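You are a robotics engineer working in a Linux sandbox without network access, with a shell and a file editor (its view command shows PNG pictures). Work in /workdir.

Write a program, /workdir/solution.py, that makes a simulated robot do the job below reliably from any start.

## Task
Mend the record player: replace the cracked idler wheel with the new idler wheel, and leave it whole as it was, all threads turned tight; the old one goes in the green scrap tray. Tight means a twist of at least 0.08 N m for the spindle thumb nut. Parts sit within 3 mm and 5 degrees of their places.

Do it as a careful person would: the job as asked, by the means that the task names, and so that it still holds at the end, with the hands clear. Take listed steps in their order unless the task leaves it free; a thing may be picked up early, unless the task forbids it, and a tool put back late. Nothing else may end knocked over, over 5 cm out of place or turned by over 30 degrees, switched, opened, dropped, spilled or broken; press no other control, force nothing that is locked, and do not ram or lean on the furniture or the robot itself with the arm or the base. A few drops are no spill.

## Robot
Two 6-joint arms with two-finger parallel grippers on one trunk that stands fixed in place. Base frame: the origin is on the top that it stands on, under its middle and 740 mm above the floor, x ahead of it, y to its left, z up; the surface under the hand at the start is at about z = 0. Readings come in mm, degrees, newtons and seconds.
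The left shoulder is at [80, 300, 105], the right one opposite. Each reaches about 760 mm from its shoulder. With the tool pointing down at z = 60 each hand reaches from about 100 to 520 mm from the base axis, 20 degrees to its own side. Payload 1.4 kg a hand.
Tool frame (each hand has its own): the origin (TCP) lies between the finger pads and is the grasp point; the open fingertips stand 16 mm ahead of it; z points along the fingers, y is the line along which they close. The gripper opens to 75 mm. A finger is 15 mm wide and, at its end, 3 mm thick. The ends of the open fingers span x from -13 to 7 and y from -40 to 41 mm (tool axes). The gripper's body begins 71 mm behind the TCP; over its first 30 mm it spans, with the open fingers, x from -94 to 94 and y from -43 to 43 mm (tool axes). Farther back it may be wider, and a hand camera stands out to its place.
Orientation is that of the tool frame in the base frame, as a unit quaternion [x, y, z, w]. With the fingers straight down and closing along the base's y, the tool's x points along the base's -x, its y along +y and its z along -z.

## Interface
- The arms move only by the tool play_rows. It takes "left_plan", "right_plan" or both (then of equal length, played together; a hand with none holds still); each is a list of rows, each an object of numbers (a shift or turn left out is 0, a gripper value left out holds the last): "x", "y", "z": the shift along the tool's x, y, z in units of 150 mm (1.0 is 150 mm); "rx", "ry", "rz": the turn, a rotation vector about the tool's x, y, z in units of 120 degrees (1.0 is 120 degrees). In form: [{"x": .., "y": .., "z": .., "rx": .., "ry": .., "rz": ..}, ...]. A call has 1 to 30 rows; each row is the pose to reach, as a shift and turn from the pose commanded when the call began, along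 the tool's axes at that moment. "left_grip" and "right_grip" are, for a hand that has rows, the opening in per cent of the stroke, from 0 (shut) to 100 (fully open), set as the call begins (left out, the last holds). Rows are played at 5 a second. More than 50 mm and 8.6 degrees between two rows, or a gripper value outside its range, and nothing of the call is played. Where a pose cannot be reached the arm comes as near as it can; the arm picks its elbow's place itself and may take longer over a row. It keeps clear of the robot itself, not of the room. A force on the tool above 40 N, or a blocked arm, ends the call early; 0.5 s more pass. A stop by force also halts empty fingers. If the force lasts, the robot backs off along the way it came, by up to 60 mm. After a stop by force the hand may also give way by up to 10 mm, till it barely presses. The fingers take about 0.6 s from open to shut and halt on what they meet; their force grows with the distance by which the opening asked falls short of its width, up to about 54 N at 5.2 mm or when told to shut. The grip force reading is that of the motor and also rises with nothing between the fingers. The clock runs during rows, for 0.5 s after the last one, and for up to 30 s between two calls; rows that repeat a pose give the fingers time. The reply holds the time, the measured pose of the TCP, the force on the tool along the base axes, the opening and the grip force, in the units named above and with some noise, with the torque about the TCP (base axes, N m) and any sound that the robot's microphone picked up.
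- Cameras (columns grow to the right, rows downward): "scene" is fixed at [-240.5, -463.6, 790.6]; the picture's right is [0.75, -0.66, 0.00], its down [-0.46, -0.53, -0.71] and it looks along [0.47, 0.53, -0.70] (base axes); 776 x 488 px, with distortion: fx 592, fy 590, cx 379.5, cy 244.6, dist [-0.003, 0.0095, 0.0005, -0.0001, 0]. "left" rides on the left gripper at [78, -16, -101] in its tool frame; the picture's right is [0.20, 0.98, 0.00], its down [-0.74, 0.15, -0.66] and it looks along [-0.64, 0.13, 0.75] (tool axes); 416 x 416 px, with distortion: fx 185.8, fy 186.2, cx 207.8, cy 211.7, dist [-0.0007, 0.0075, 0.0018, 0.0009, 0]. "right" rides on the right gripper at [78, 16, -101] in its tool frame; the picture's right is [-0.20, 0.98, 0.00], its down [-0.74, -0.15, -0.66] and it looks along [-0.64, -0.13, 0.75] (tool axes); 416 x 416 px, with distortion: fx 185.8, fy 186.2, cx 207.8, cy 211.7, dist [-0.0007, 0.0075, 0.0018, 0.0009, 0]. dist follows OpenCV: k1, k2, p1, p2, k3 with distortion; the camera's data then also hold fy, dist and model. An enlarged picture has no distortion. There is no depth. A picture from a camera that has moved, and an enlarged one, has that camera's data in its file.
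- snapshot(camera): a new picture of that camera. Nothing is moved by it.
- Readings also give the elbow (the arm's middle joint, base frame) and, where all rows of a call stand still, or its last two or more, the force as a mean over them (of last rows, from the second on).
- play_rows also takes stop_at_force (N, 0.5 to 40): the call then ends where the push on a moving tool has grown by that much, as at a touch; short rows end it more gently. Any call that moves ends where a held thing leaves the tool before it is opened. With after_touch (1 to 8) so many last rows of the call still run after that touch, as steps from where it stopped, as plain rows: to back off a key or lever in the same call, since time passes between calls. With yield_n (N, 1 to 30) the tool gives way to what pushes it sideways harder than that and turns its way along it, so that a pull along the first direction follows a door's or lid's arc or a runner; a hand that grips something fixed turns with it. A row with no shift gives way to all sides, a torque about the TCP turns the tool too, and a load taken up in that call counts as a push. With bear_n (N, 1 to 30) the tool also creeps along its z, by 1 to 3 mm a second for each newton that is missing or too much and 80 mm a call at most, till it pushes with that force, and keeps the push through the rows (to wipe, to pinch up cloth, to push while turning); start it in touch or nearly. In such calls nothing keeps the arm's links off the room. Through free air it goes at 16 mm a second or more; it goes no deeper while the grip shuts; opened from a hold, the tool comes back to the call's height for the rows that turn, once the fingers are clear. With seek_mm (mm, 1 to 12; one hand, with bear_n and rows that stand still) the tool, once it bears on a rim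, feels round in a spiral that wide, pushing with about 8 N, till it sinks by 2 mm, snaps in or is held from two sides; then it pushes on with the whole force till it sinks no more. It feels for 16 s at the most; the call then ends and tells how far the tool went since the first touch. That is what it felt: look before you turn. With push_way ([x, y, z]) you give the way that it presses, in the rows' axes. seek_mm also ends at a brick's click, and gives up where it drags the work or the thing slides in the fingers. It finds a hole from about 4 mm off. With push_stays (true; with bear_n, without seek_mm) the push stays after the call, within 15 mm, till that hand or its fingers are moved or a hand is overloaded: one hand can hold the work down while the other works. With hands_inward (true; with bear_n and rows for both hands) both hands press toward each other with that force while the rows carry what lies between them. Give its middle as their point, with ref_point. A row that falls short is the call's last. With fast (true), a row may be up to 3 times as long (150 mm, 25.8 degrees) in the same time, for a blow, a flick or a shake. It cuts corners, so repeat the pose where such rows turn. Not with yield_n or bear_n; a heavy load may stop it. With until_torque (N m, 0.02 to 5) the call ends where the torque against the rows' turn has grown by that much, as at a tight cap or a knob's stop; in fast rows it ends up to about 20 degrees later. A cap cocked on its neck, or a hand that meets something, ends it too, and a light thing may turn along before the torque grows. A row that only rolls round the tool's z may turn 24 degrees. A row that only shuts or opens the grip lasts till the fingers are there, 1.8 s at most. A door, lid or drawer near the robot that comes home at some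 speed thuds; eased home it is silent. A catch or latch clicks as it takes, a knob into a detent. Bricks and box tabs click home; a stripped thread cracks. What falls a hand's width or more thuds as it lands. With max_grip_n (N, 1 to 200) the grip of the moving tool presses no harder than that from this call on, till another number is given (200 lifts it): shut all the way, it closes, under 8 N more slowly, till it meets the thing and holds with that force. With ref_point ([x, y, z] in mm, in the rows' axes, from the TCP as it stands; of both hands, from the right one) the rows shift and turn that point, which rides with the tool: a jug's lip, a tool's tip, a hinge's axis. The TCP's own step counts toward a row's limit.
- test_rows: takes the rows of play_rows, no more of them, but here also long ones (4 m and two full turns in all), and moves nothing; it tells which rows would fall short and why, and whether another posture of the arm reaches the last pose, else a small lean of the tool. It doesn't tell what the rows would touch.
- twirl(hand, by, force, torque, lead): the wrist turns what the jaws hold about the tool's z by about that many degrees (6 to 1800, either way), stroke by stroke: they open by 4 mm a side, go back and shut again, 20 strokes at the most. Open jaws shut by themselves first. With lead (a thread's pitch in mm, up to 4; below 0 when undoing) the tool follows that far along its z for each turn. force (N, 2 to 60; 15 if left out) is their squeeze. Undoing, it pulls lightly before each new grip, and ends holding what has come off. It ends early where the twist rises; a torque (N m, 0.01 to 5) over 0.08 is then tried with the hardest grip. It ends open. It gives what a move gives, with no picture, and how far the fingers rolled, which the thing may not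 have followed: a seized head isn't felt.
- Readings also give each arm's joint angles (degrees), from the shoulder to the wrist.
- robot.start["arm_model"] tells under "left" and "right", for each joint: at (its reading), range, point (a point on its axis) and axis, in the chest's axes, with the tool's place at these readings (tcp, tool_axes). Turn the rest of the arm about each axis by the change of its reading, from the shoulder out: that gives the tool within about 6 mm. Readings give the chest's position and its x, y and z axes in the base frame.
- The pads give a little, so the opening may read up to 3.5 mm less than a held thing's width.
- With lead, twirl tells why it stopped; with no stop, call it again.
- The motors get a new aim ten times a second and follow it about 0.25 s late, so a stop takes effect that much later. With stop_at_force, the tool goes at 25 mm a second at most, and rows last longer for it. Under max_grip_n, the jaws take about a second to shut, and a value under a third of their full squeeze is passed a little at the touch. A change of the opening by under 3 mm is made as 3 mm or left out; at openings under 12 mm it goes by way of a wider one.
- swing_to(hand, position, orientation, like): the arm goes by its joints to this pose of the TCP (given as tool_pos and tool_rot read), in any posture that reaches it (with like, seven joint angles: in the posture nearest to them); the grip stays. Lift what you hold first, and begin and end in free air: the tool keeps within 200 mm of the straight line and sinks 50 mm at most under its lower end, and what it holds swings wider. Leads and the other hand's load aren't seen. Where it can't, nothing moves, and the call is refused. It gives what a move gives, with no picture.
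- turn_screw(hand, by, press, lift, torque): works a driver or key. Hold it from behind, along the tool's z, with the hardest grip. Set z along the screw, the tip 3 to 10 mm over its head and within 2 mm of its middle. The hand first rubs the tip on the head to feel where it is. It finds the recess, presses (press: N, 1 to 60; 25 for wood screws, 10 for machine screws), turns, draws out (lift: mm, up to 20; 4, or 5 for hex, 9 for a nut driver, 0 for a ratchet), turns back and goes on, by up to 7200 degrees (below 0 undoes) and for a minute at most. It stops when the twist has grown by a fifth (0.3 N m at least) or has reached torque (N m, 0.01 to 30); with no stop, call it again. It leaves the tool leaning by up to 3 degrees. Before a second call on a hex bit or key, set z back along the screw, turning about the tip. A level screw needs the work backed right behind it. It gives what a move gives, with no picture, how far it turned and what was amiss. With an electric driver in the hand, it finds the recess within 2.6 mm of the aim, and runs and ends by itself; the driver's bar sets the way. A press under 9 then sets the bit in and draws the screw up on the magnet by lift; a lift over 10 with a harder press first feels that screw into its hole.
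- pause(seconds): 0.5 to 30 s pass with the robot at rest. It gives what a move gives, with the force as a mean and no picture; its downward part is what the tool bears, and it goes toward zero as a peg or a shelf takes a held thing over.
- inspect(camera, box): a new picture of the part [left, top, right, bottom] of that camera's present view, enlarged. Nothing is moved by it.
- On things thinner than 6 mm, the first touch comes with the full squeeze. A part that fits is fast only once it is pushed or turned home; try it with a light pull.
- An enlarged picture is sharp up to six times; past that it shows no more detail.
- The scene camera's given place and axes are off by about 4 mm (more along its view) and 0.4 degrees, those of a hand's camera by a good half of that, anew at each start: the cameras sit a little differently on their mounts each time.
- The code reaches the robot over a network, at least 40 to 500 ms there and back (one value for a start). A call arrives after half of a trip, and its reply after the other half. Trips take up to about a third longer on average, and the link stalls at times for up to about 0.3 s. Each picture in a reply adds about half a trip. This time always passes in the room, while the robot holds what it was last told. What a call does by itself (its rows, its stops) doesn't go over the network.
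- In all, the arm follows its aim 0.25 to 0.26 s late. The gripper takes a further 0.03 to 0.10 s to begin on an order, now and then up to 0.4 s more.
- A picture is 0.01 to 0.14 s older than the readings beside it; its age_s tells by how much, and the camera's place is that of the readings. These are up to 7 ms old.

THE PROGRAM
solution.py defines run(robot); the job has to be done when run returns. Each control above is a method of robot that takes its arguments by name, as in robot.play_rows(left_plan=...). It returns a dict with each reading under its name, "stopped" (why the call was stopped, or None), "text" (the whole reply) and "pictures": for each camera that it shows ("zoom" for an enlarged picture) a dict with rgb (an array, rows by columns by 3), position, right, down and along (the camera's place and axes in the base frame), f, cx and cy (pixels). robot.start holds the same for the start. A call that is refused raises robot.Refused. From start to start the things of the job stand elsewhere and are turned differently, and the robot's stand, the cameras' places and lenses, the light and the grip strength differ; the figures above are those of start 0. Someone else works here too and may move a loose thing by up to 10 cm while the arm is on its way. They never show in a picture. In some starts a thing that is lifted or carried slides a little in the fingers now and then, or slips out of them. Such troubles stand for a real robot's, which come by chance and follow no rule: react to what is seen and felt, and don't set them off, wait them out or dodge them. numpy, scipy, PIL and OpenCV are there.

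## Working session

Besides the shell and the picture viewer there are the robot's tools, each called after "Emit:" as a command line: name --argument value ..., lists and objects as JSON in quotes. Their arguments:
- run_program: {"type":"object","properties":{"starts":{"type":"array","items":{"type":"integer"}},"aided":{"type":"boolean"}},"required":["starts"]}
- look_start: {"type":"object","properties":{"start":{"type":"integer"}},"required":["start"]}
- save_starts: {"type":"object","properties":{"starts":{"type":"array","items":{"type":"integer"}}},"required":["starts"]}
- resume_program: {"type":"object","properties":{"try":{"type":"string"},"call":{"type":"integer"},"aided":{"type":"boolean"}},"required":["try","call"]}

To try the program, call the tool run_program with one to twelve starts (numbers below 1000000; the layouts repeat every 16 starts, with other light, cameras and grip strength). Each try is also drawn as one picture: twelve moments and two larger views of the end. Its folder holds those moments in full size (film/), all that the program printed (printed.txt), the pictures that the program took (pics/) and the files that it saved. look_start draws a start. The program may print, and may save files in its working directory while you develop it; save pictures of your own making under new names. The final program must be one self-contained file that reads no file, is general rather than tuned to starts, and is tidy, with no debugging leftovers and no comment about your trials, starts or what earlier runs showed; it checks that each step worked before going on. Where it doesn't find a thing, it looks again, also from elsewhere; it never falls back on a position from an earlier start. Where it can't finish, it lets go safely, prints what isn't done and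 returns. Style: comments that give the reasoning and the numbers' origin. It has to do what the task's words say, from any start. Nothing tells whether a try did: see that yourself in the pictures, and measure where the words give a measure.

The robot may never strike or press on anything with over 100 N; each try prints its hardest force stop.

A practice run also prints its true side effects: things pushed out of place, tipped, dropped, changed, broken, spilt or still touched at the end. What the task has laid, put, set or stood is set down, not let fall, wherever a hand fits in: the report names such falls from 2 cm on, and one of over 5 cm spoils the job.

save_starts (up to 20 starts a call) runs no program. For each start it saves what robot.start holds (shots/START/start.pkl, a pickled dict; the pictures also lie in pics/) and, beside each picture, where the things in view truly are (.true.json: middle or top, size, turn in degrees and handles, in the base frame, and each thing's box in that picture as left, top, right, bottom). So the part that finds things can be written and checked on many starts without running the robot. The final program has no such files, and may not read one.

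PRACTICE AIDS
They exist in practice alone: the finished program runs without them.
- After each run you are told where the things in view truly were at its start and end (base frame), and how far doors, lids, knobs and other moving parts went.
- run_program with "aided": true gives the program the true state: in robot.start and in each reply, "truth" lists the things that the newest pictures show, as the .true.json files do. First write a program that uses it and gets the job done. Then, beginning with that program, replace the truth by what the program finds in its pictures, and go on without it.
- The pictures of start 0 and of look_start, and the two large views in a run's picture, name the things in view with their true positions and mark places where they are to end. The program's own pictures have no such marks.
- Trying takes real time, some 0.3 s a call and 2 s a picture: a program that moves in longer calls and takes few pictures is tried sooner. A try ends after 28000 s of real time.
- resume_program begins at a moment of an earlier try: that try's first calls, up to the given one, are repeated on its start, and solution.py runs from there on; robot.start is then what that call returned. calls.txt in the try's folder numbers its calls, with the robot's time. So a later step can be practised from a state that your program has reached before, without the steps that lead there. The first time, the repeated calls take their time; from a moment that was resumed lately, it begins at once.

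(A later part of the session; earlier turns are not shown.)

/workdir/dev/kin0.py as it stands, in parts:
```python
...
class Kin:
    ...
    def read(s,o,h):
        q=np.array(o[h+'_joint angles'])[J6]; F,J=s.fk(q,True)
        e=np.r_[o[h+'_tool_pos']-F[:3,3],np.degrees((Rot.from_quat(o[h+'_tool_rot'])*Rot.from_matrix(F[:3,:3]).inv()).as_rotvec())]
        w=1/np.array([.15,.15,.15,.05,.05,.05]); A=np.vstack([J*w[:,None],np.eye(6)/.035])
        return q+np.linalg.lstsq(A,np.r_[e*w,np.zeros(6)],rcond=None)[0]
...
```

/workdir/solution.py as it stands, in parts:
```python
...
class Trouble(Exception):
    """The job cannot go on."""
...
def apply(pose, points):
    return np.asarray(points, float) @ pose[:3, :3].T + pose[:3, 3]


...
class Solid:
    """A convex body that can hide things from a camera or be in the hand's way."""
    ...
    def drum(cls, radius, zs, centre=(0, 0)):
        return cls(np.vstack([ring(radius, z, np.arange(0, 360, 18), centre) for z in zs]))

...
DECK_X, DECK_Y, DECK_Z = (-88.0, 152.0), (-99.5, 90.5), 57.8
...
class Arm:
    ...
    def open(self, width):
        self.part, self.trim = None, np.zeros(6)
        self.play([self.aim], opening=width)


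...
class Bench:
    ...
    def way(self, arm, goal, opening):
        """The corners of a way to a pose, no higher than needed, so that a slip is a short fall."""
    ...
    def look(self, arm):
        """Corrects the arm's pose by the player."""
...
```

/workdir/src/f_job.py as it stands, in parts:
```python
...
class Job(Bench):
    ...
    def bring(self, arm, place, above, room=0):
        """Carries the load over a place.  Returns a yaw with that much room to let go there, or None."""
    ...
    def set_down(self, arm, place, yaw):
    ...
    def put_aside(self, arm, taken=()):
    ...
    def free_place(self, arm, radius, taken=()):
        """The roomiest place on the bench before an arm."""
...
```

```bash
cd /workdir; ls; wc -l src/*.py; cat dev/mk.sh; grep -n "def put_aside" -A60 src/f_job.py
```

```text
__pycache__
dev
m.png
m1.png
pics
runs
shots
solution.py
solution_045.py
src
src_018
src_019
src_022
src_025
src_028
src_030
src_033
src_039
src_043
src_045
src_053
start0
  111 src/a_geometry.py
  155 src/b_vision.py
  182 src/c_things.py
  317 src/d_arm.py
  452 src/e_bench.py
  495 src/f_job.py
 1712 total
# usage: mk.sh [RUN CALL [experiment.py]] | mk.sh final
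cd /workdir
if [ "$1" = final ]; then cat src/[a-z]_*.py | grep -v '#dev$' > solution.py
else cat src/[a-z]_*.py dev/wrap.py > solution.py
  if [ -n "$1" ] && [ "$1" != - ]; then echo "RESUME = ('$1', $2)" >> solution.py; else echo "RESUME = None" >> solution.py; fi
  if [ -n "$3" ]; then cat dev/$3 >> solution.py; fi
fi
python3 -m py_compile solution.py; date
173:    def put_aside(self, arm, taken=()):
174-        part = arm.part
175-        for on_deck in [part is self.clip] + [False] * 7:
176-            # The clip waits on the deck, from where it cannot fall far, out of the right hand's way.
177-            place = apply(self.player.pose, (-35, -40, DECK_Z)) if on_deck else self.free_place(arm, part.radius, taken)
178-            # A tipped part lands after the fingertips.  With places to choose from, a tight one is passed over.
179-            yaw = self.bring(arm, place + [0, 0, 4 if part.tilt else 0], 20, room=5)
180-            if yaw is not None:
181-                if on_deck:
182-                    self.look(arm)
183-                return self.set_down(arm, place, yaw)
184-            taken = [*taken, Solid.drum(5, (0, 40), place)]
185-        raise Trouble(f"there is no place to put the {part.name} down")
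186-
187-    def free_place(self, arm, radius, taken=()):
188-        """The roomiest place on the bench before an arm."""
189-        places = grid((*PARKING[arm.side], 16), 100, 5)
190-        room = np.min([solid.distance(places) for solid in self.obstacles() + list(taken)], 0) - radius
191-        # A part may overhang the bench's edge, but its middle keeps well back from it.
192-        room = np.minimum(room, BENCH_LEFT - 25 - radius / 4 - places[:, 1])
193-        # Near the arm's foot or the trunk, the hand would meet the robot itself.
194-        for centre, least in ((arm.pivots[0, :2], OFF_FOOT[arm.side]), ((0, 0), 160)):
195-            room = np.minimum(room, norm(places[:, :2] - centre, axis=1) - least)
196-        return places[room.argmax()] * [1, 1, 0]
197-
198-    # ---- fitting a part on its pin
199-
200-    def start_on_pin(self, arm, yaw, bite):
201-        """Gets the load's bore `bite` mm onto its pin."""
202-        part = arm.part
203-        # The pins' tips guide it in from 1.5 mm off.  After two misses it tries all round.
204-        for aside in ((0, 0), (0, 0), (1.2, 0), (-1.2, 0), (0, 1.2), (0, -1.2), (2.2, 0), (-2.2, 0)):
205-            def at(height):
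206-                return self.load_at(arm, apply(self.on_pin(part, height, yaw), (*aside, 0)), yaw)
207-
208-            self.watch_load(arm)
209-            for _ in range(5):
210-                arm.approach(at(part.entry + 4))
211-                self.watch_load(arm)
212-                gap = arm.gap(arm.pose @ arm.hold, at(part.entry + 4) @ arm.hold)
213-                LOG("align", gap) #dev
214-                if norm(gap[:2]) < 0.8:
215-                    break
216-            arm.move(at(part.entry - 8), step=2)
217-            self.watch_load(arm)
218-            LOG("entered %.1f" % (part.entry - self.height_of_load(arm)), arm.gap(arm.pose @ arm.hold, at(0) @ arm.hold)[[0, 1, 3, 4]]) #dev
219-            if self.height_of_load(arm) < part.entry - bite and self.is_over_pin(part, arm.pose @ arm.hold, 2.5):
220-                return
221-            arm.move(at(part.entry + 12), step=5)
222-        raise Setback(f"the {part.name} does not go on")
223-
224-    def watch_load(self, arm):
225-        self.look(arm)
226-        self.check_hold(arm)
227-
228-    def fit_part(self, arm, part, snaps=False):
229-        """Puts a part on its pin, presses it home, and looks."""
230-        seat, arm.heard = self.on_pin(part, part.seat)[:3, 3], ""
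231-        if part.mounted:
232-            if part.pose[2, 3] < part.seat + 2 and not snaps:
233-                return
```

```bash
cd /workdir; cp -r src src_054; python3 - <<'E'
p='src/f_job.py'
s=open(p).read()
old=s[s.index("    def put_aside(self, arm, taken=()):"):s.index("    def free_place(")]
new='''    def put_aside(self, arm, taken=()):
        part = arm.part
        # With places to choose from, a tight one is passed over at first.
        for room in (5, 0):
            refused = list(taken)
            for on_deck in [part is self.clip] + [False] * 5:
                # The clip waits on the deck, from where it cannot fall far, out of the right hand's way.
                place = (apply(self.player.pose, (-35, -40, DECK_Z)) if on_deck
                         else self.free_place(arm, part.radius, refused))
                # A tipped part lands after the fingertips.
                yaw = self.bring(arm, place + [0, 0, 4 if part.tilt else 0], 20, room=room)
                if yaw is not None:
                    if on_deck:
                        self.look(arm)
                    return self.set_down(arm, place, yaw)
                refused.append(Solid.drum(5, (0, 40), place))
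        raise Trouble(f"there is no place to put the {part.name} down")

'''
s=s.replace(old,new)
open(p,'w').write(s)
E
sh dev/mk.sh final; awk 'length>120 {print FILENAME": "FNR": "$0}' solution.py; grep -n 'LOG\|CHECKPOINT\|#dev' solution.py; wc -l solution.py; diff solution_045.py solution.py
```

```text
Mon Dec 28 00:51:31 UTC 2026
1687 solution.py
288a289
> TRAY_BLOCK = Solid.box(*((-half, half) for half in TRAY_HALF), (-TRAY_TOP, TRAY_TOP))
296,297c297
<     *[Solid.box((15, 105), (y - 105, y + 105), (0, 15)) for y in (-300, 300)],  # the arms' plates
<     *[Solid.drum(30, (0, 130), (60, y)) for y in (-300, 300)],                  # and their feet
---
>     *[Solid.drum(30, (0, 130), (60, y)) for y in (-300, 300)],  # the arms' feet; their plates lie flush
492c492
<               for z in (-71 if x < 20 else -82, -125)]
---
>               for z in (np.interp(x, (-94, 14, 32), (-58, -71, -82)), -125)]
591a592,599
>     def radius(self, pose):
>         return norm((pose[:3, 3] - self.pivots[0])[:2])
> 
>     def stood_off(self, pose):
>         """Near the foot the upper arm hangs over the camera, so the hand comes and goes on a slant from here."""
>         out = max(160 - self.radius(pose), 0)
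>         return frame(*ring(out, out / 2, [self.outward(pose)])[0]) @ pose
> 
700,701c708
<         ends = np.array([[norm((pose[:3, 3] - foot)[:2]), self.outward(pose), pose[2, 3], self.roll(pose)]
<                          for pose in (start, end)])
---
>         ends = np.array([[self.radius(pose), self.outward(pose), pose[2, 3], self.roll(pose)] for pose in (start, end)])
874c881
<     def best_pose(self, arm, choices, opening, but=None):
---
>     def best_pose(self, arm, choices, opening, but=None, least=0):
876a884,885
>         # The tray's thin walls could slip between the hand's points, so from outside it counts as a block.
>         blocks = [] if self.tray.pose is None else [TRAY_BLOCK.moved(self.tray.pose)]
878,879c887,889
<             room = self.clearance(points, [pose, raised(pose, 25)], obstacles)
<             if room > 0:
---
>             beside = [block for block in blocks if block.distance(pose[:3, 3] * [1, 1, 0]) > 0]
>             room = self.clearance(points, [pose, raised(pose, 25), arm.stood_off(raised(pose, 25))], obstacles + beside)
>             if room > least:
890c900
<         start, points = arm.pose, hand_points(max(arm.width, opening))
---
>         start, end, points = arm.stood_off(arm.pose), arm.stood_off(goal), hand_points(max(arm.width, opening))
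896,897c906,907
<         detour = [arm.swung(end, 72) for end in (start, goal)
<                   if abs(arm.outward(end)) > 78 and norm((start - goal)[:2, 3]) > 60]
---
>         detour = [arm.swung(pose, 72) for pose in (start, end)
>                   if abs(arm.outward(pose)) > 78 and norm((start - end)[:2, 3]) > 60]
899,900c909,910
<         for height in np.r_[np.arange(max(start[2, 3], goal[2, 3]), 170, 8), 172]:
<             corners = [raised(pose, height - pose[2, 3]) for pose in (start, *detour, goal)]
---
>         for height in np.r_[np.arange(max(start[2, 3], end[2, 3]), 170, 8), 172]:
>             corners = [raised(pose, height - pose[2, 3]) for pose in (start, *detour, end)]
904c914,915
<         return [corner for corner in corners if min(norm(arm.gap(corner, end)) for end in (start, goal)) > 1] + [goal]
---
>         return [corner for corner in (start, *corners, end)
>                 if min(norm(arm.gap(corner, pose)) for pose in (arm.pose, goal)) > 1] + [goal]
921c932,935
<         pose = self.best_pose(arm, self.turns(arm, lambda yaw: frame(*place, height) @ hand_frame(yaw, lean)), STROKE)
---
>         choices = self.turns(arm, lambda yaw: frame(*place, height) @ hand_frame(yaw, lean))
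>         if radius < 105:  # the camera sees far to its sides, but hardly back toward the foot
>             choices = [(cost, pose) for cost, pose in choices if abs(arm.roll(pose)) > 55]
>         pose = self.best_pose(arm, choices, STROKE)
1200a1215
> OFF_FOOT = {"left": 160, "right": 135}  # the tray leaves the right arm little of it farther from its foot
1218,1219c1233,1234
<         limit = MAX_LEAN if part.tilt else 30
<         for lean in np.unique((part.lean + np.arange(-40, 41, 5)).clip(-limit, limit)):
---
>         limit = MAX_LEAN if part.tilt or arm.radius(part.pose) < 100 else 30
>         for lean in np.unique((part.lean + np.arange(-50, 41, 5)).clip(-limit, limit)):
1318,1319c1333,1334
<     def bring(self, arm, place, above):
<         """Carries the load over a place.  Returns a yaw with room to let go there, or None."""
---
>     def bring(self, arm, place, above, room=0):
>         """Carries the load over a place.  Returns a yaw with that much room to let go there, or None."""
1321c1336,1337
<         pose = self.best_pose(arm, self.turns(arm, lambda yaw: self.load_at(arm, place, yaw)), arm.part.width + 12)
---
>         choices = self.turns(arm, lambda yaw: self.load_at(arm, place, yaw))
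>         pose = self.best_pose(arm, choices, arm.part.width + 12, least=room)
1359,1367c1375,1388
<         for on_deck in (part is self.clip, False, False, False):
<             # The clip waits on the deck, from where it cannot fall far, out of the right hand's way.
<             place = apply(self.player.pose, (-35, -40, DECK_Z)) if on_deck else self.free_place(arm, part.radius, taken)
<             yaw = self.bring(arm, place + [0, 0, 4 if part.tilt else 0], 20)  # tipped, it lands after the fingertips
<             if yaw is not None:
<                 if on_deck:
<                     self.look(arm)
<                 return self.set_down(arm, place, yaw)
<             taken = [*taken, Solid.drum(5, (0, 40), place)]
---
>         # With places to choose from, a tight one is passed over at first.
>         for room in (5, 0):
>             refused = list(taken)
>             for on_deck in [part is self.clip] + [False] * 5:
>                 # The clip waits on the deck, from where it cannot fall far, out of the right hand's way.
>                 place = (apply(self.player.pose, (-35, -40, DECK_Z)) if on_deck
>                          else self.free_place(arm, part.radius, refused))
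>                 # A tipped part lands after the fingertips.
>                 yaw = self.bring(arm, place + [0, 0, 4 if part.tilt else 0], 20, room=room)
>                 if yaw is not None:
>                     if on_deck:
>                         self.look(arm)
>                     return self.set_down(arm, place, yaw)
>                 refused.append(Solid.drum(5, (0, 40), place))
1377,1378c1398,1399
<         for centre in (arm.pivots[0, :2], (0, 0)):
<             room = np.minimum(room, norm(places[:, :2] - centre, axis=1) - 160)
---
>         for centre, least in ((arm.pivots[0, :2], OFF_FOOT[arm.side]), ((0, 0), 160)):
>             room = np.minimum(room, norm(places[:, :2] - centre, axis=1) - least)
1596c1617,1618
<             arm.move(raised(arm.pose, np.clip(LOOK_HEIGHT - arm.pose[2, 3], 0, 35)), step=8)
---
>             pose, z = arm.pose, arm.pose[2, 3]  # straight up at first, if it is round something on the bench
>             arm.move(raised(pose, max(30 - z, 0)), arm.stood_off(raised(pose, np.clip(LOOK_HEIGHT - z, 0, 35))), step=8)
```

Emit:
run_program --starts '[151,152,153,155,156,157,158,159,160,161,162,163]' --aided false

```text
start 151: the program ran to its end; ended at 552 s after 469 calls; force stops 0; side effects: none; picture: runs/055_start151/film.png
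truly, at the start (base frame, mm): portable record player middle [248.0, 51.0, 56.0], turned -76.0 degrees; new idler wheel middle [70.0, -85.0, 5.0], turned -66.0 degrees; turntable platter middle [245.0, 83.0, 82.0], turned -76.0 degrees; spindle thumb nut middle [245.0, 83.0, 108.0], turned -76.0 degrees; tent card middle [428.0, -400.0, 25.0], turned -90.0 degrees; green scrap tray middle [263.0, -175.0, 11.0], turned -90.0 degrees; finished oil lamp middle [448.0, -520.0, 111.0], turned -120.0 degrees; leaflet middle [522.0, -99.0, 133.0], turned -93.0 degrees; shade ring middle [208.0, -390.0, 5.0], turned -70.0 degrees
truly, at the end (base frame, mm): portable record player middle [248.0, 51.0, 56.0], turned -76.0 degrees; turntable platter middle [245.0, 84.0, 82.0], turned -77.0 degrees; spindle thumb nut middle [245.0, 83.0, 108.0], turned -52.0 degrees; cracked idler wheel middle [258.0, -177.0, 9.0], turned -141.0 degrees; scrap top [263.0, -175.0, 4.0], turned -90.0 degrees; shade ring middle [208.0, -390.0, 5.0], turned -70.0 degrees; green scrap tray middle [263.0, -175.0, 11.0], turned -90.0 degrees; tent card middle [428.0, -400.0, 25.0], turned -90.0 degrees; finished oil lamp middle [448.0, -520.0, 111.0], turned -120.0 degrees; china lamp font middle [178.0, -580.0, 48.0], turned -90.0 degrees; leaflet middle [522.0, -99.0, 133.0], turned -93.0 degrees
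The record player is mended.

start 152: the program ran to its end; ended at 707 s after 532 calls; force stops 0; side effects: none; picture: runs/055_start152/film.png
truly, at the start (base frame, mm): portable record player middle [220.0, 53.0, 56.0], turned -82.0 degrees; new idler wheel middle [48.0, -115.0, 5.0], turned -99.0 degrees; turntable platter middle [220.0, 85.0, 82.0], turned -82.0 degrees; spindle thumb nut middle [220.0, 85.0, 108.0], turned -82.0 degrees; scrap top [263.0, -175.0, 4.0], turned -90.0 degrees; tent card middle [428.0, -400.0, 25.0], turned -90.0 degrees; green scrap tray middle [263.0, -175.0, 11.0], turned -90.0 degrees; finished oil lamp middle [448.0, -520.0, 111.0], turned -120.0 degrees; shade ring middle [208.0, -390.0, 5.0], turned -70.0 degrees; leaflet middle [461.0, 79.0, 133.0], turned -88.0 degrees; china lamp font middle [178.0, -580.0, 48.0], turned -90.0 degrees; lamp burner middle [81.0, -446.0, 20.0], turned 50.0 degrees
truly, at the end (base frame, mm): portable record player middle [220.0, 53.0, 56.0], turned -82.0 degrees; turntable platter middle [220.0, 86.0, 82.0], turned -84.0 degrees; spindle thumb nut middle [220.0, 85.0, 108.0], turned -23.0 degrees; cracked idler wheel middle [258.0, -178.0, 9.0], turned -153.0 degrees; scrap top [263.0, -175.0, 4.0], turned -90.0 degrees; shade ring middle [208.0, -390.0, 5.0], turned -70.0 degrees; green scrap tray middle [263.0, -175.0, 11.0], turned -90.0 degrees; tent card middle [428.0, -400.0, 25.0], turned -90.0 degrees; lamp burner middle [81.0, -446.0, 20.0], turned 50.0 degrees; finished oil lamp middle [448.0, -520.0, 111.0], turned -120.0 degrees; leaflet middle [461.0, 79.0, 133.0], turned -88.0 degrees; china lamp font middle [178.0, -580.0, 48.0], turned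 -90.0 degrees
The record player is mended.

start 153: the program ran to its end; ended at 677 s after 510 calls; force stops 0; side effects: none; picture: runs/055_start153/film.png
truly, at the start (base frame, mm): portable record player middle [230.0, 65.0, 56.0], turned -59.0 degrees; new idler wheel middle [142.0, -203.0, 5.0], turned -107.0 degrees; turntable platter middle [217.0, 95.0, 82.0], turned -59.0 degrees; spindle thumb nut middle [217.0, 95.0, 108.0], turned -59.0 degrees; scrap top [263.0, -175.0, 4.0], turned -90.0 degrees; tent card middle [428.0, -400.0, 25.0], turned -90.0 degrees; green scrap tray middle [263.0, -175.0, 11.0], turned -90.0 degrees; finished oil lamp middle [448.0, -520.0, 111.0], turned -120.0 degrees; leaflet middle [522.0, 83.0, 133.0], turned -91.0 degrees; shade ring middle [208.0, -390.0, 5.0], turned -70.0 degrees
truly, at the end (base frame, mm): portable record player middle [230.0, 65.0, 56.0], turned -59.0 degrees; turntable platter middle [217.0, 95.0, 82.0], turned -60.0 degrees; spindle thumb nut middle [217.0, 95.0, 108.0], turned -80.0 degrees; cracked idler wheel middle [259.0, -178.0, 9.0], turned -135.0 degrees; scrap top [263.0, -175.0, 4.0], turned -90.0 degrees; shade ring middle [208.0, -390.0, 5.0], turned -70.0 degrees; green scrap tray middle [263.0, -175.0, 11.0], turned -90.0 degrees; tent card middle [428.0, -400.0, 25.0], turned -90.0 degrees; finished oil lamp middle [448.0, -520.0, 111.0], turned -120.0 degrees; china lamp font middle [178.0, -580.0, 48.0], turned -90.0 degrees; leaflet middle [522.0, 83.0, 133.0], turned -91.0 degrees
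The record player is mended.

start 155: the program ran to its end; ended at 647 s after 596 calls; force stops 0; side effects: none; picture: runs/055_start155/film.png
truly, at the start (base frame, mm): portable record player middle [198.0, 69.0, 56.0], turned -74.0 degrees; new idler wheel middle [53.0, -152.0, 5.0], turned -57.0 degrees; turntable platter middle [192.0, 101.0, 82.0], turned -74.0 degrees; spindle thumb nut middle [192.0, 101.0, 108.0], turned -74.0 degrees; scrap top [263.0, -175.0, 4.0], turned -90.0 degrees; tent card middle [428.0, -400.0, 25.0], turned -90.0 degrees; leaflet middle [503.0, 107.0, 133.0], turned -97.0 degrees; green scrap tray middle [263.0, -175.0, 11.0], turned -90.0 degrees; finished oil lamp middle [448.0, -520.0, 111.0], turned -120.0 degrees; shade ring middle [208.0, -390.0, 5.0], turned -70.0 degrees
truly, at the end (base frame, mm): portable record player middle [198.0, 69.0, 56.0], turned -74.0 degrees; turntable platter middle [192.0, 101.0, 82.0], turned -75.0 degrees; spindle thumb nut middle [192.0, 101.0, 108.0], turned -56.0 degrees; cracked idler wheel middle [258.0, -178.0, 9.0], turned -137.0 degrees; scrap top [263.0, -175.0, 4.0], turned -90.0 degrees; shade ring middle [208.0, -390.0, 5.0], turned -70.0 degrees; green scrap tray middle [263.0, -175.0, 11.0], turned -90.0 degrees; tent card middle [428.0, -400.0, 25.0], turned -90.0 degrees; lamp burner middle [81.0, -446.0, 20.0], turned 50.0 degrees; china lamp font middle [178.0, -580.0, 48.0], turned -90.0 degrees; finished oil lamp middle [448.0, -520.0, 111.0], turned -120.0 degrees; leaflet middle [503.0, 107.0, 133.0], turned -97.0 degrees
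The record player is mended.

start 156: the program ran to its end; ended at 653 s after 494 calls; force stops 0; side effects: none; picture: runs/055_start156/film.png
truly, at the start (base frame, mm): portable record player middle [293.0, 57.0, 56.0], turned -90.0 degrees; new idler wheel middle [129.0, -124.0, 5.0], turned -94.0 degrees; turntable platter middle [297.0, 89.0, 82.0], turned -90.0 degrees; spindle thumb nut middle [297.0, 89.0, 108.0], turned -90.0 degrees; scrap top [263.0, -175.0, 4.0], turned -90.0 degrees; tent card middle [428.0, -400.0, 25.0], turned -90.0 degrees; green scrap tray middle [263.0, -175.0, 11.0], turned -90.0 degrees; finished oil lamp middle [448.0, -520.0, 111.0], turned -120.0 degrees; shade ring middle [208.0, -390.0, 5.0], turned -70.0 degrees; leaflet middle [537.0, 85.0, 133.0], turned -91.0 degrees
truly, at the end (base frame, mm): portable record player middle [293.0, 57.0, 56.0], turned -90.0 degrees; turntable platter middle [297.0, 89.0, 82.0], turned -90.0 degrees; spindle thumb nut middle [297.0, 89.0, 108.0], turned -15.0 degrees; cracked idler wheel middle [255.0, -178.0, 9.0], turned -140.0 degrees; scrap top [263.0, -175.0, 4.0], turned -90.0 degrees; shade ring middle [208.0, -390.0, 5.0], turned -70.0 degrees; green scrap tray middle [263.0, -175.0, 11.0], turned -90.0 degrees; tent card middle [428.0, -400.0, 25.0], turned -90.0 degrees; lamp burner middle [81.0, -446.0, 20.0], turned 50.0 degrees; finished oil lamp middle [448.0, -520.0, 111.0], turned -120.0 degrees; china lamp font middle [178.0, -580.0, 48.0], turned -90.0 degrees; leaflet middle [537.0, 85.0, 133.0], turned -91.0 degrees
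The record player is mended.

start 157: the program ran to its end; ended at 675 s after 453 calls; force stops 0; side effects: none; picture: runs/055_start157/film.png
truly, at the start (base frame, mm): portable record player middle [214.0, 34.0, 56.0], turned -87.0 degrees; new idler wheel middle [135.0, -194.0, 5.0], turned -125.0 degrees; turntable platter middle [216.0, 66.0, 82.0], turned -87.0 degrees; spindle thumb nut middle [216.0, 66.0, 108.0], turned -87.0 degrees; scrap top [263.0, -175.0, 4.0], turned -90.0 degrees; tent card middle [428.0, -400.0, 25.0], turned -90.0 degrees; green scrap tray middle [263.0, -175.0, 11.0], turned -90.0 degrees; finished oil lamp middle [448.0, -520.0, 111.0], turned -120.0 degrees; shade ring middle [208.0, -390.0, 5.0], turned -70.0 degrees; leaflet middle [495.0, -19.0, 133.0], turned -82.0 degrees; china lamp font middle [178.0, -580.0, 48.0], turned -90.0 degrees; lamp burner middle [81.0, -446.0, 20.0], turned 50.0 degrees
truly, at the end (base frame, mm): portable record player middle [214.0, 34.0, 56.0], turned -87.0 degrees; turntable platter middle [217.0, 67.0, 82.0], turned -88.0 degrees; spindle thumb nut middle [216.0, 66.0, 108.0], turned -24.0 degrees; cracked idler wheel middle [258.0, -178.0, 9.0], turned -146.0 degrees; scrap top [263.0, -175.0, 4.0], turned -90.0 degrees; shade ring middle [208.0, -390.0, 5.0], turned -70.0 degrees; green scrap tray middle [263.0, -175.0, 11.0], turned -90.0 degrees; tent card middle [428.0, -400.0, 25.0], turned -90.0 degrees; lamp burner middle [81.0, -446.0, 20.0], turned 50.0 degrees; finished oil lamp middle [448.0, -520.0, 111.0], turned -120.0 degrees; china lamp font middle [178.0, -580.0, 48.0], turned -90.0 degrees; leaflet middle [495.0, -19.0, 133.0],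 turned -82.0 degrees
The record player is mended.

start 158: the program ran to its end; ended at 641 s after 450 calls; force stops 0; side effects: none; picture: runs/055_start158/film.png
truly, at the start (base frame, mm): portable record player middle [235.0, 74.0, 56.0], turned -59.0 degrees; new idler wheel middle [109.0, -171.0, 5.0], turned -93.0 degrees; turntable platter middle [222.0, 103.0, 82.0], turned -59.0 degrees; spindle thumb nut middle [222.0, 103.0, 108.0], turned -59.0 degrees; scrap top [263.0, -175.0, 4.0], turned -90.0 degrees; tent card middle [428.0, -400.0, 25.0], turned -90.0 degrees; green scrap tray middle [263.0, -175.0, 11.0], turned -90.0 degrees; finished oil lamp middle [448.0, -520.0, 111.0], turned -120.0 degrees; shade ring middle [208.0, -390.0, 5.0], turned -70.0 degrees; leaflet middle [507.0, 21.0, 133.0], turned -90.0 degrees; china lamp font middle [178.0, -580.0, 48.0], turned -90.0 degrees; lamp burner middle [81.0, -446.0, 20.0], turned 50.0 degrees
truly, at the end (base frame, mm): portable record player middle [235.0, 74.0, 56.0], turned -59.0 degrees; turntable platter middle [222.0, 103.0, 82.0], turned -60.0 degrees; spindle thumb nut middle [222.0, 103.0, 108.0], turned -8.0 degrees; cracked idler wheel middle [258.0, -178.0, 9.0], turned -144.0 degrees; scrap top [263.0, -175.0, 4.0], turned -90.0 degrees; shade ring middle [208.0, -390.0, 5.0], turned -70.0 degrees; green scrap tray middle [263.0, -175.0, 11.0], turned -90.0 degrees; tent card middle [428.0, -400.0, 25.0], turned -90.0 degrees; lamp burner middle [81.0, -446.0, 20.0], turned 50.0 degrees; china lamp font middle [178.0, -580.0, 48.0], turned -90.0 degrees; finished oil lamp middle [448.0, -520.0, 111.0], turned -120.0 degrees; leaflet middle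 [507.0, 21.0, 133.0], turned -90.0 degrees
The record player is mended.

start 159: the program ran to its end; ended at 602 s after 518 calls; force stops 0; side effects: none; picture: runs/055_start159/film.png
truly, at the start (base frame, mm): portable record player middle [219.0, 57.0, 56.0], turned -112.0 degrees; new idler wheel middle [166.0, -204.0, 5.0], turned -120.0 degrees; turntable platter middle [235.0, 85.0, 82.0], turned -112.0 degrees; spindle thumb nut middle [235.0, 85.0, 108.0], turned -112.0 degrees; scrap top [263.0, -175.0, 4.0], turned -90.0 degrees; tent card middle [428.0, -400.0, 25.0], turned -90.0 degrees; green scrap tray middle [263.0, -175.0, 11.0], turned -90.0 degrees; finished oil lamp middle [448.0, -520.0, 111.0], turned -120.0 degrees; shade ring middle [208.0, -390.0, 5.0], turned -70.0 degrees; leaflet middle [512.0, 39.0, 133.0], turned -93.0 degrees
truly, at the end (base frame, mm): portable record player middle [219.0, 57.0, 56.0], turned -112.0 degrees; turntable platter middle [235.0, 86.0, 82.0], turned -114.0 degrees; spindle thumb nut middle [235.0, 85.0, 108.0], turned -67.0 degrees; cracked idler wheel middle [258.0, -179.0, 9.0], turned -154.0 degrees; scrap top [263.0, -175.0, 4.0], turned -90.0 degrees; shade ring middle [209.0, -388.0, 5.0], turned -70.0 degrees; green scrap tray middle [263.0, -175.0, 11.0], turned -90.0 degrees; tent card middle [428.0, -400.0, 25.0], turned -90.0 degrees; finished oil lamp middle [448.0, -520.0, 111.0], turned -120.0 degrees; leaflet middle [512.0, 39.0, 133.0], turned -93.0 degrees
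The record player is mended.

start 160: the program ran to its end; ended at 669 s after 586 calls; force stops 0; side effects: none; picture: runs/055_start160/film.png
truly, at the start (base frame, mm): portable record player middle [259.0, 67.0, 56.0], turned -96.0 degrees; new idler wheel middle [135.0, -215.0, 5.0], turned -92.0 degrees; turntable platter middle [266.0, 98.0, 82.0], turned -96.0 degrees; spindle thumb nut middle [266.0, 98.0, 108.0], turned -96.0 degrees; scrap top [263.0, -175.0, 4.0], turned -90.0 degrees; tent card middle [428.0, -400.0, 25.0], turned -90.0 degrees; green scrap tray middle [263.0, -175.0, 11.0], turned -90.0 degrees; finished oil lamp middle [448.0, -520.0, 111.0], turned -120.0 degrees; shade ring middle [208.0, -390.0, 5.0], turned -70.0 degrees; leaflet middle [521.0, 51.0, 133.0], turned -92.0 degrees; china lamp font middle [178.0, -580.0, 48.0], turned -90.0 degrees; lamp burner middle [81.0, -446.0, 20.0], turned 50.0 degrees
truly, at the end (base frame, mm): portable record player middle [259.0, 67.0, 56.0], turned -96.0 degrees; turntable platter middle [266.0, 98.0, 82.0], turned -108.0 degrees; spindle thumb nut middle [266.0, 98.0, 108.0], turned 112.0 degrees; cracked idler wheel middle [259.0, -178.0, 9.0], turned -151.0 degrees; scrap top [263.0, -175.0, 4.0], turned -90.0 degrees; green scrap tray middle [263.0, -175.0, 11.0], turned -90.0 degrees; shade ring middle [208.0, -390.0, 5.0], turned -70.0 degrees; tent card middle [428.0, -400.0, 25.0], turned -90.0 degrees; lamp burner middle [81.0, -446.0, 20.0], turned 50.0 degrees; finished oil lamp middle [448.0, -520.0, 111.0], turned -120.0 degrees; china lamp font middle [178.0, -580.0, 48.0], turned -90.0 degrees; leaflet middle [521.0, 51.0, 133.0], turned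 -92.0 degrees
The record player is mended.

start 161: the program ran to its end; ended at 705 s after 613 calls; force stops 0; side effects: none; picture: runs/055_start161/film.png
truly, at the start (base frame, mm): portable record player middle [224.0, 50.0, 56.0], turned -60.0 degrees; new idler wheel middle [36.0, -159.0, 5.0], turned -87.0 degrees; turntable platter middle [211.0, 80.0, 82.0], turned -60.0 degrees; spindle thumb nut middle [211.0, 80.0, 108.0], turned -60.0 degrees; tent card middle [428.0, -400.0, 25.0], turned -90.0 degrees; green scrap tray middle [263.0, -175.0, 11.0], turned -90.0 degrees; finished oil lamp middle [448.0, -520.0, 111.0], turned -120.0 degrees; shade ring middle [208.0, -390.0, 5.0], turned -70.0 degrees; leaflet middle [514.0, -49.0, 133.0], turned -84.0 degrees; china lamp font middle [178.0, -580.0, 48.0], turned -90.0 degrees; lamp burner middle [81.0, -446.0, 20.0], turned 50.0 degrees
truly, at the end (base frame, mm): portable record player middle [224.0, 50.0, 56.0], turned -60.0 degrees; turntable platter middle [212.0, 81.0, 82.0], turned -60.0 degrees; spindle thumb nut middle [212.0, 80.0, 108.0], turned -72.0 degrees; cracked idler wheel middle [261.0, -178.0, 9.0], turned -147.0 degrees; scrap top [263.0, -175.0, 4.0], turned -90.0 degrees; shade ring middle [208.0, -390.0, 5.0], turned -70.0 degrees; green scrap tray middle [263.0, -175.0, 11.0], turned -90.0 degrees; tent card middle [428.0, -400.0, 25.0], turned -90.0 degrees; lamp burner middle [81.0, -446.0, 20.0], turned 50.0 degrees; finished oil lamp middle [448.0, -520.0, 111.0], turned -120.0 degrees; china lamp font middle [178.0, -580.0, 48.0], turned -90.0 degrees; leaflet middle [514.0, -49.0, 133.0], turned -84.0 degrees
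The record player is mended.

start 162: the program ran to its end; ended at 652 s after 496 calls; force stops 0; side effects: none; picture: runs/055_start162/film.png
truly, at the start (base frame, mm): portable record player middle [250.0, 95.0, 56.0], turned -82.0 degrees; new idler wheel middle [61.0, -89.0, 5.0], turned -78.0 degrees; turntable platter middle [249.0, 128.0, 82.0], turned -82.0 degrees; spindle thumb nut middle [249.0, 128.0, 108.0], turned -82.0 degrees; tent card middle [428.0, -400.0, 25.0], turned -90.0 degrees; green scrap tray middle [263.0, -175.0, 11.0], turned -90.0 degrees; finished oil lamp middle [448.0, -520.0, 111.0], turned -120.0 degrees; leaflet middle [506.0, 64.0, 133.0], turned -85.0 degrees
truly, at the end (base frame, mm): portable record player middle [250.0, 95.0, 56.0], turned -82.0 degrees; turntable platter middle [249.0, 128.0, 82.0], turned -103.0 degrees; spindle thumb nut middle [249.0, 128.0, 108.0], turned -14.0 degrees; cracked idler wheel middle [257.0, -179.0, 9.0], turned -139.0 degrees; scrap top [263.0, -175.0, 4.0], turned -90.0 degrees; shade ring middle [208.0, -390.0, 5.0], turned -70.0 degrees; green scrap tray middle [263.0, -175.0, 11.0], turned -90.0 degrees; tent card middle [428.0, -400.0, 25.0], turned -90.0 degrees; finished oil lamp middle [448.0, -520.0, 111.0], turned -120.0 degrees; china lamp font middle [178.0, -580.0, 48.0], turned -90.0 degrees; leaflet middle [506.0, 64.0, 133.0], turned -85.0 degrees
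The record player is mended.

start 163: the program ran to its end; ended at 617 s after 451 calls; force stops 0; side effects: none; picture: runs/055_start163/film.png
truly, at the start (base frame, mm): portable record player middle [197.0, 85.0, 56.0], turned -102.0 degrees; new idler wheel middle [139.0, -185.0, 5.0], turned -51.0 degrees; turntable platter middle [208.0, 116.0, 82.0], turned -102.0 degrees; spindle thumb nut middle [208.0, 116.0, 108.0], turned -102.0 degrees; scrap top [263.0, -175.0, 4.0], turned -90.0 degrees; green scrap tray middle [263.0, -175.0, 11.0], turned -90.0 degrees; shade ring middle [208.0, -390.0, 5.0], turned -70.0 degrees; tent card middle [428.0, -400.0, 25.0], turned -90.0 degrees; finished oil lamp middle [448.0, -520.0, 111.0], turned -120.0 degrees; lamp burner middle [81.0, -446.0, 20.0], turned 50.0 degrees; leaflet middle [455.0, -35.0, 133.0], turned -96.0 degrees; china lamp font middle [178.0, -580.0, 48.0], turned -90.0 degrees
truly, at the end (base frame, mm): portable record player middle [197.0, 85.0, 56.0], turned -102.0 degrees; turntable platter middle [208.0, 116.0, 82.0], turned -102.0 degrees; spindle thumb nut middle [208.0, 116.0, 108.0], turned -35.0 degrees; cracked idler wheel middle [259.0, -178.0, 9.0], turned -147.0 degrees; scrap top [263.0, -175.0, 4.0], turned -90.0 degrees; shade ring middle [208.0, -390.0, 5.0], turned -70.0 degrees; green scrap tray middle [263.0, -175.0, 11.0], turned -90.0 degrees; tent card middle [428.0, -400.0, 25.0], turned -90.0 degrees; lamp burner middle [81.0, -446.0, 20.0], turned 50.0 degrees; finished oil lamp middle [448.0, -520.0, 111.0], turned -120.0 degrees; china lamp font middle [178.0, -580.0, 48.0], turned -90.0 degrees; leaflet middle [455.0, -35.0,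 133.0], turned -96.0 degrees
The record player is mended.
```

```bash
cd /workdir; for s in 151 152 153 155 156 157 158 159 160 161 162 163; do echo "== $s"; cat runs/055_start$s/printed.txt | head -12; done; ls runs/055_start160
```

```text
== 151
The record player is mended.
== 152
The record player is mended.
== 153
The record player is mended.
== 155
The record player is mended.
== 156
The record player is mended.
== 157
The record player is mended.
== 158
The record player is mended.
== 159
The record player is mended.
== 160
The record player is mended.
== 161
The record player is mended.
== 162
The record player is mended.
== 163
The record player is mended.
calls.txt
film
film.png
pics
printed.txt
solution.py
```

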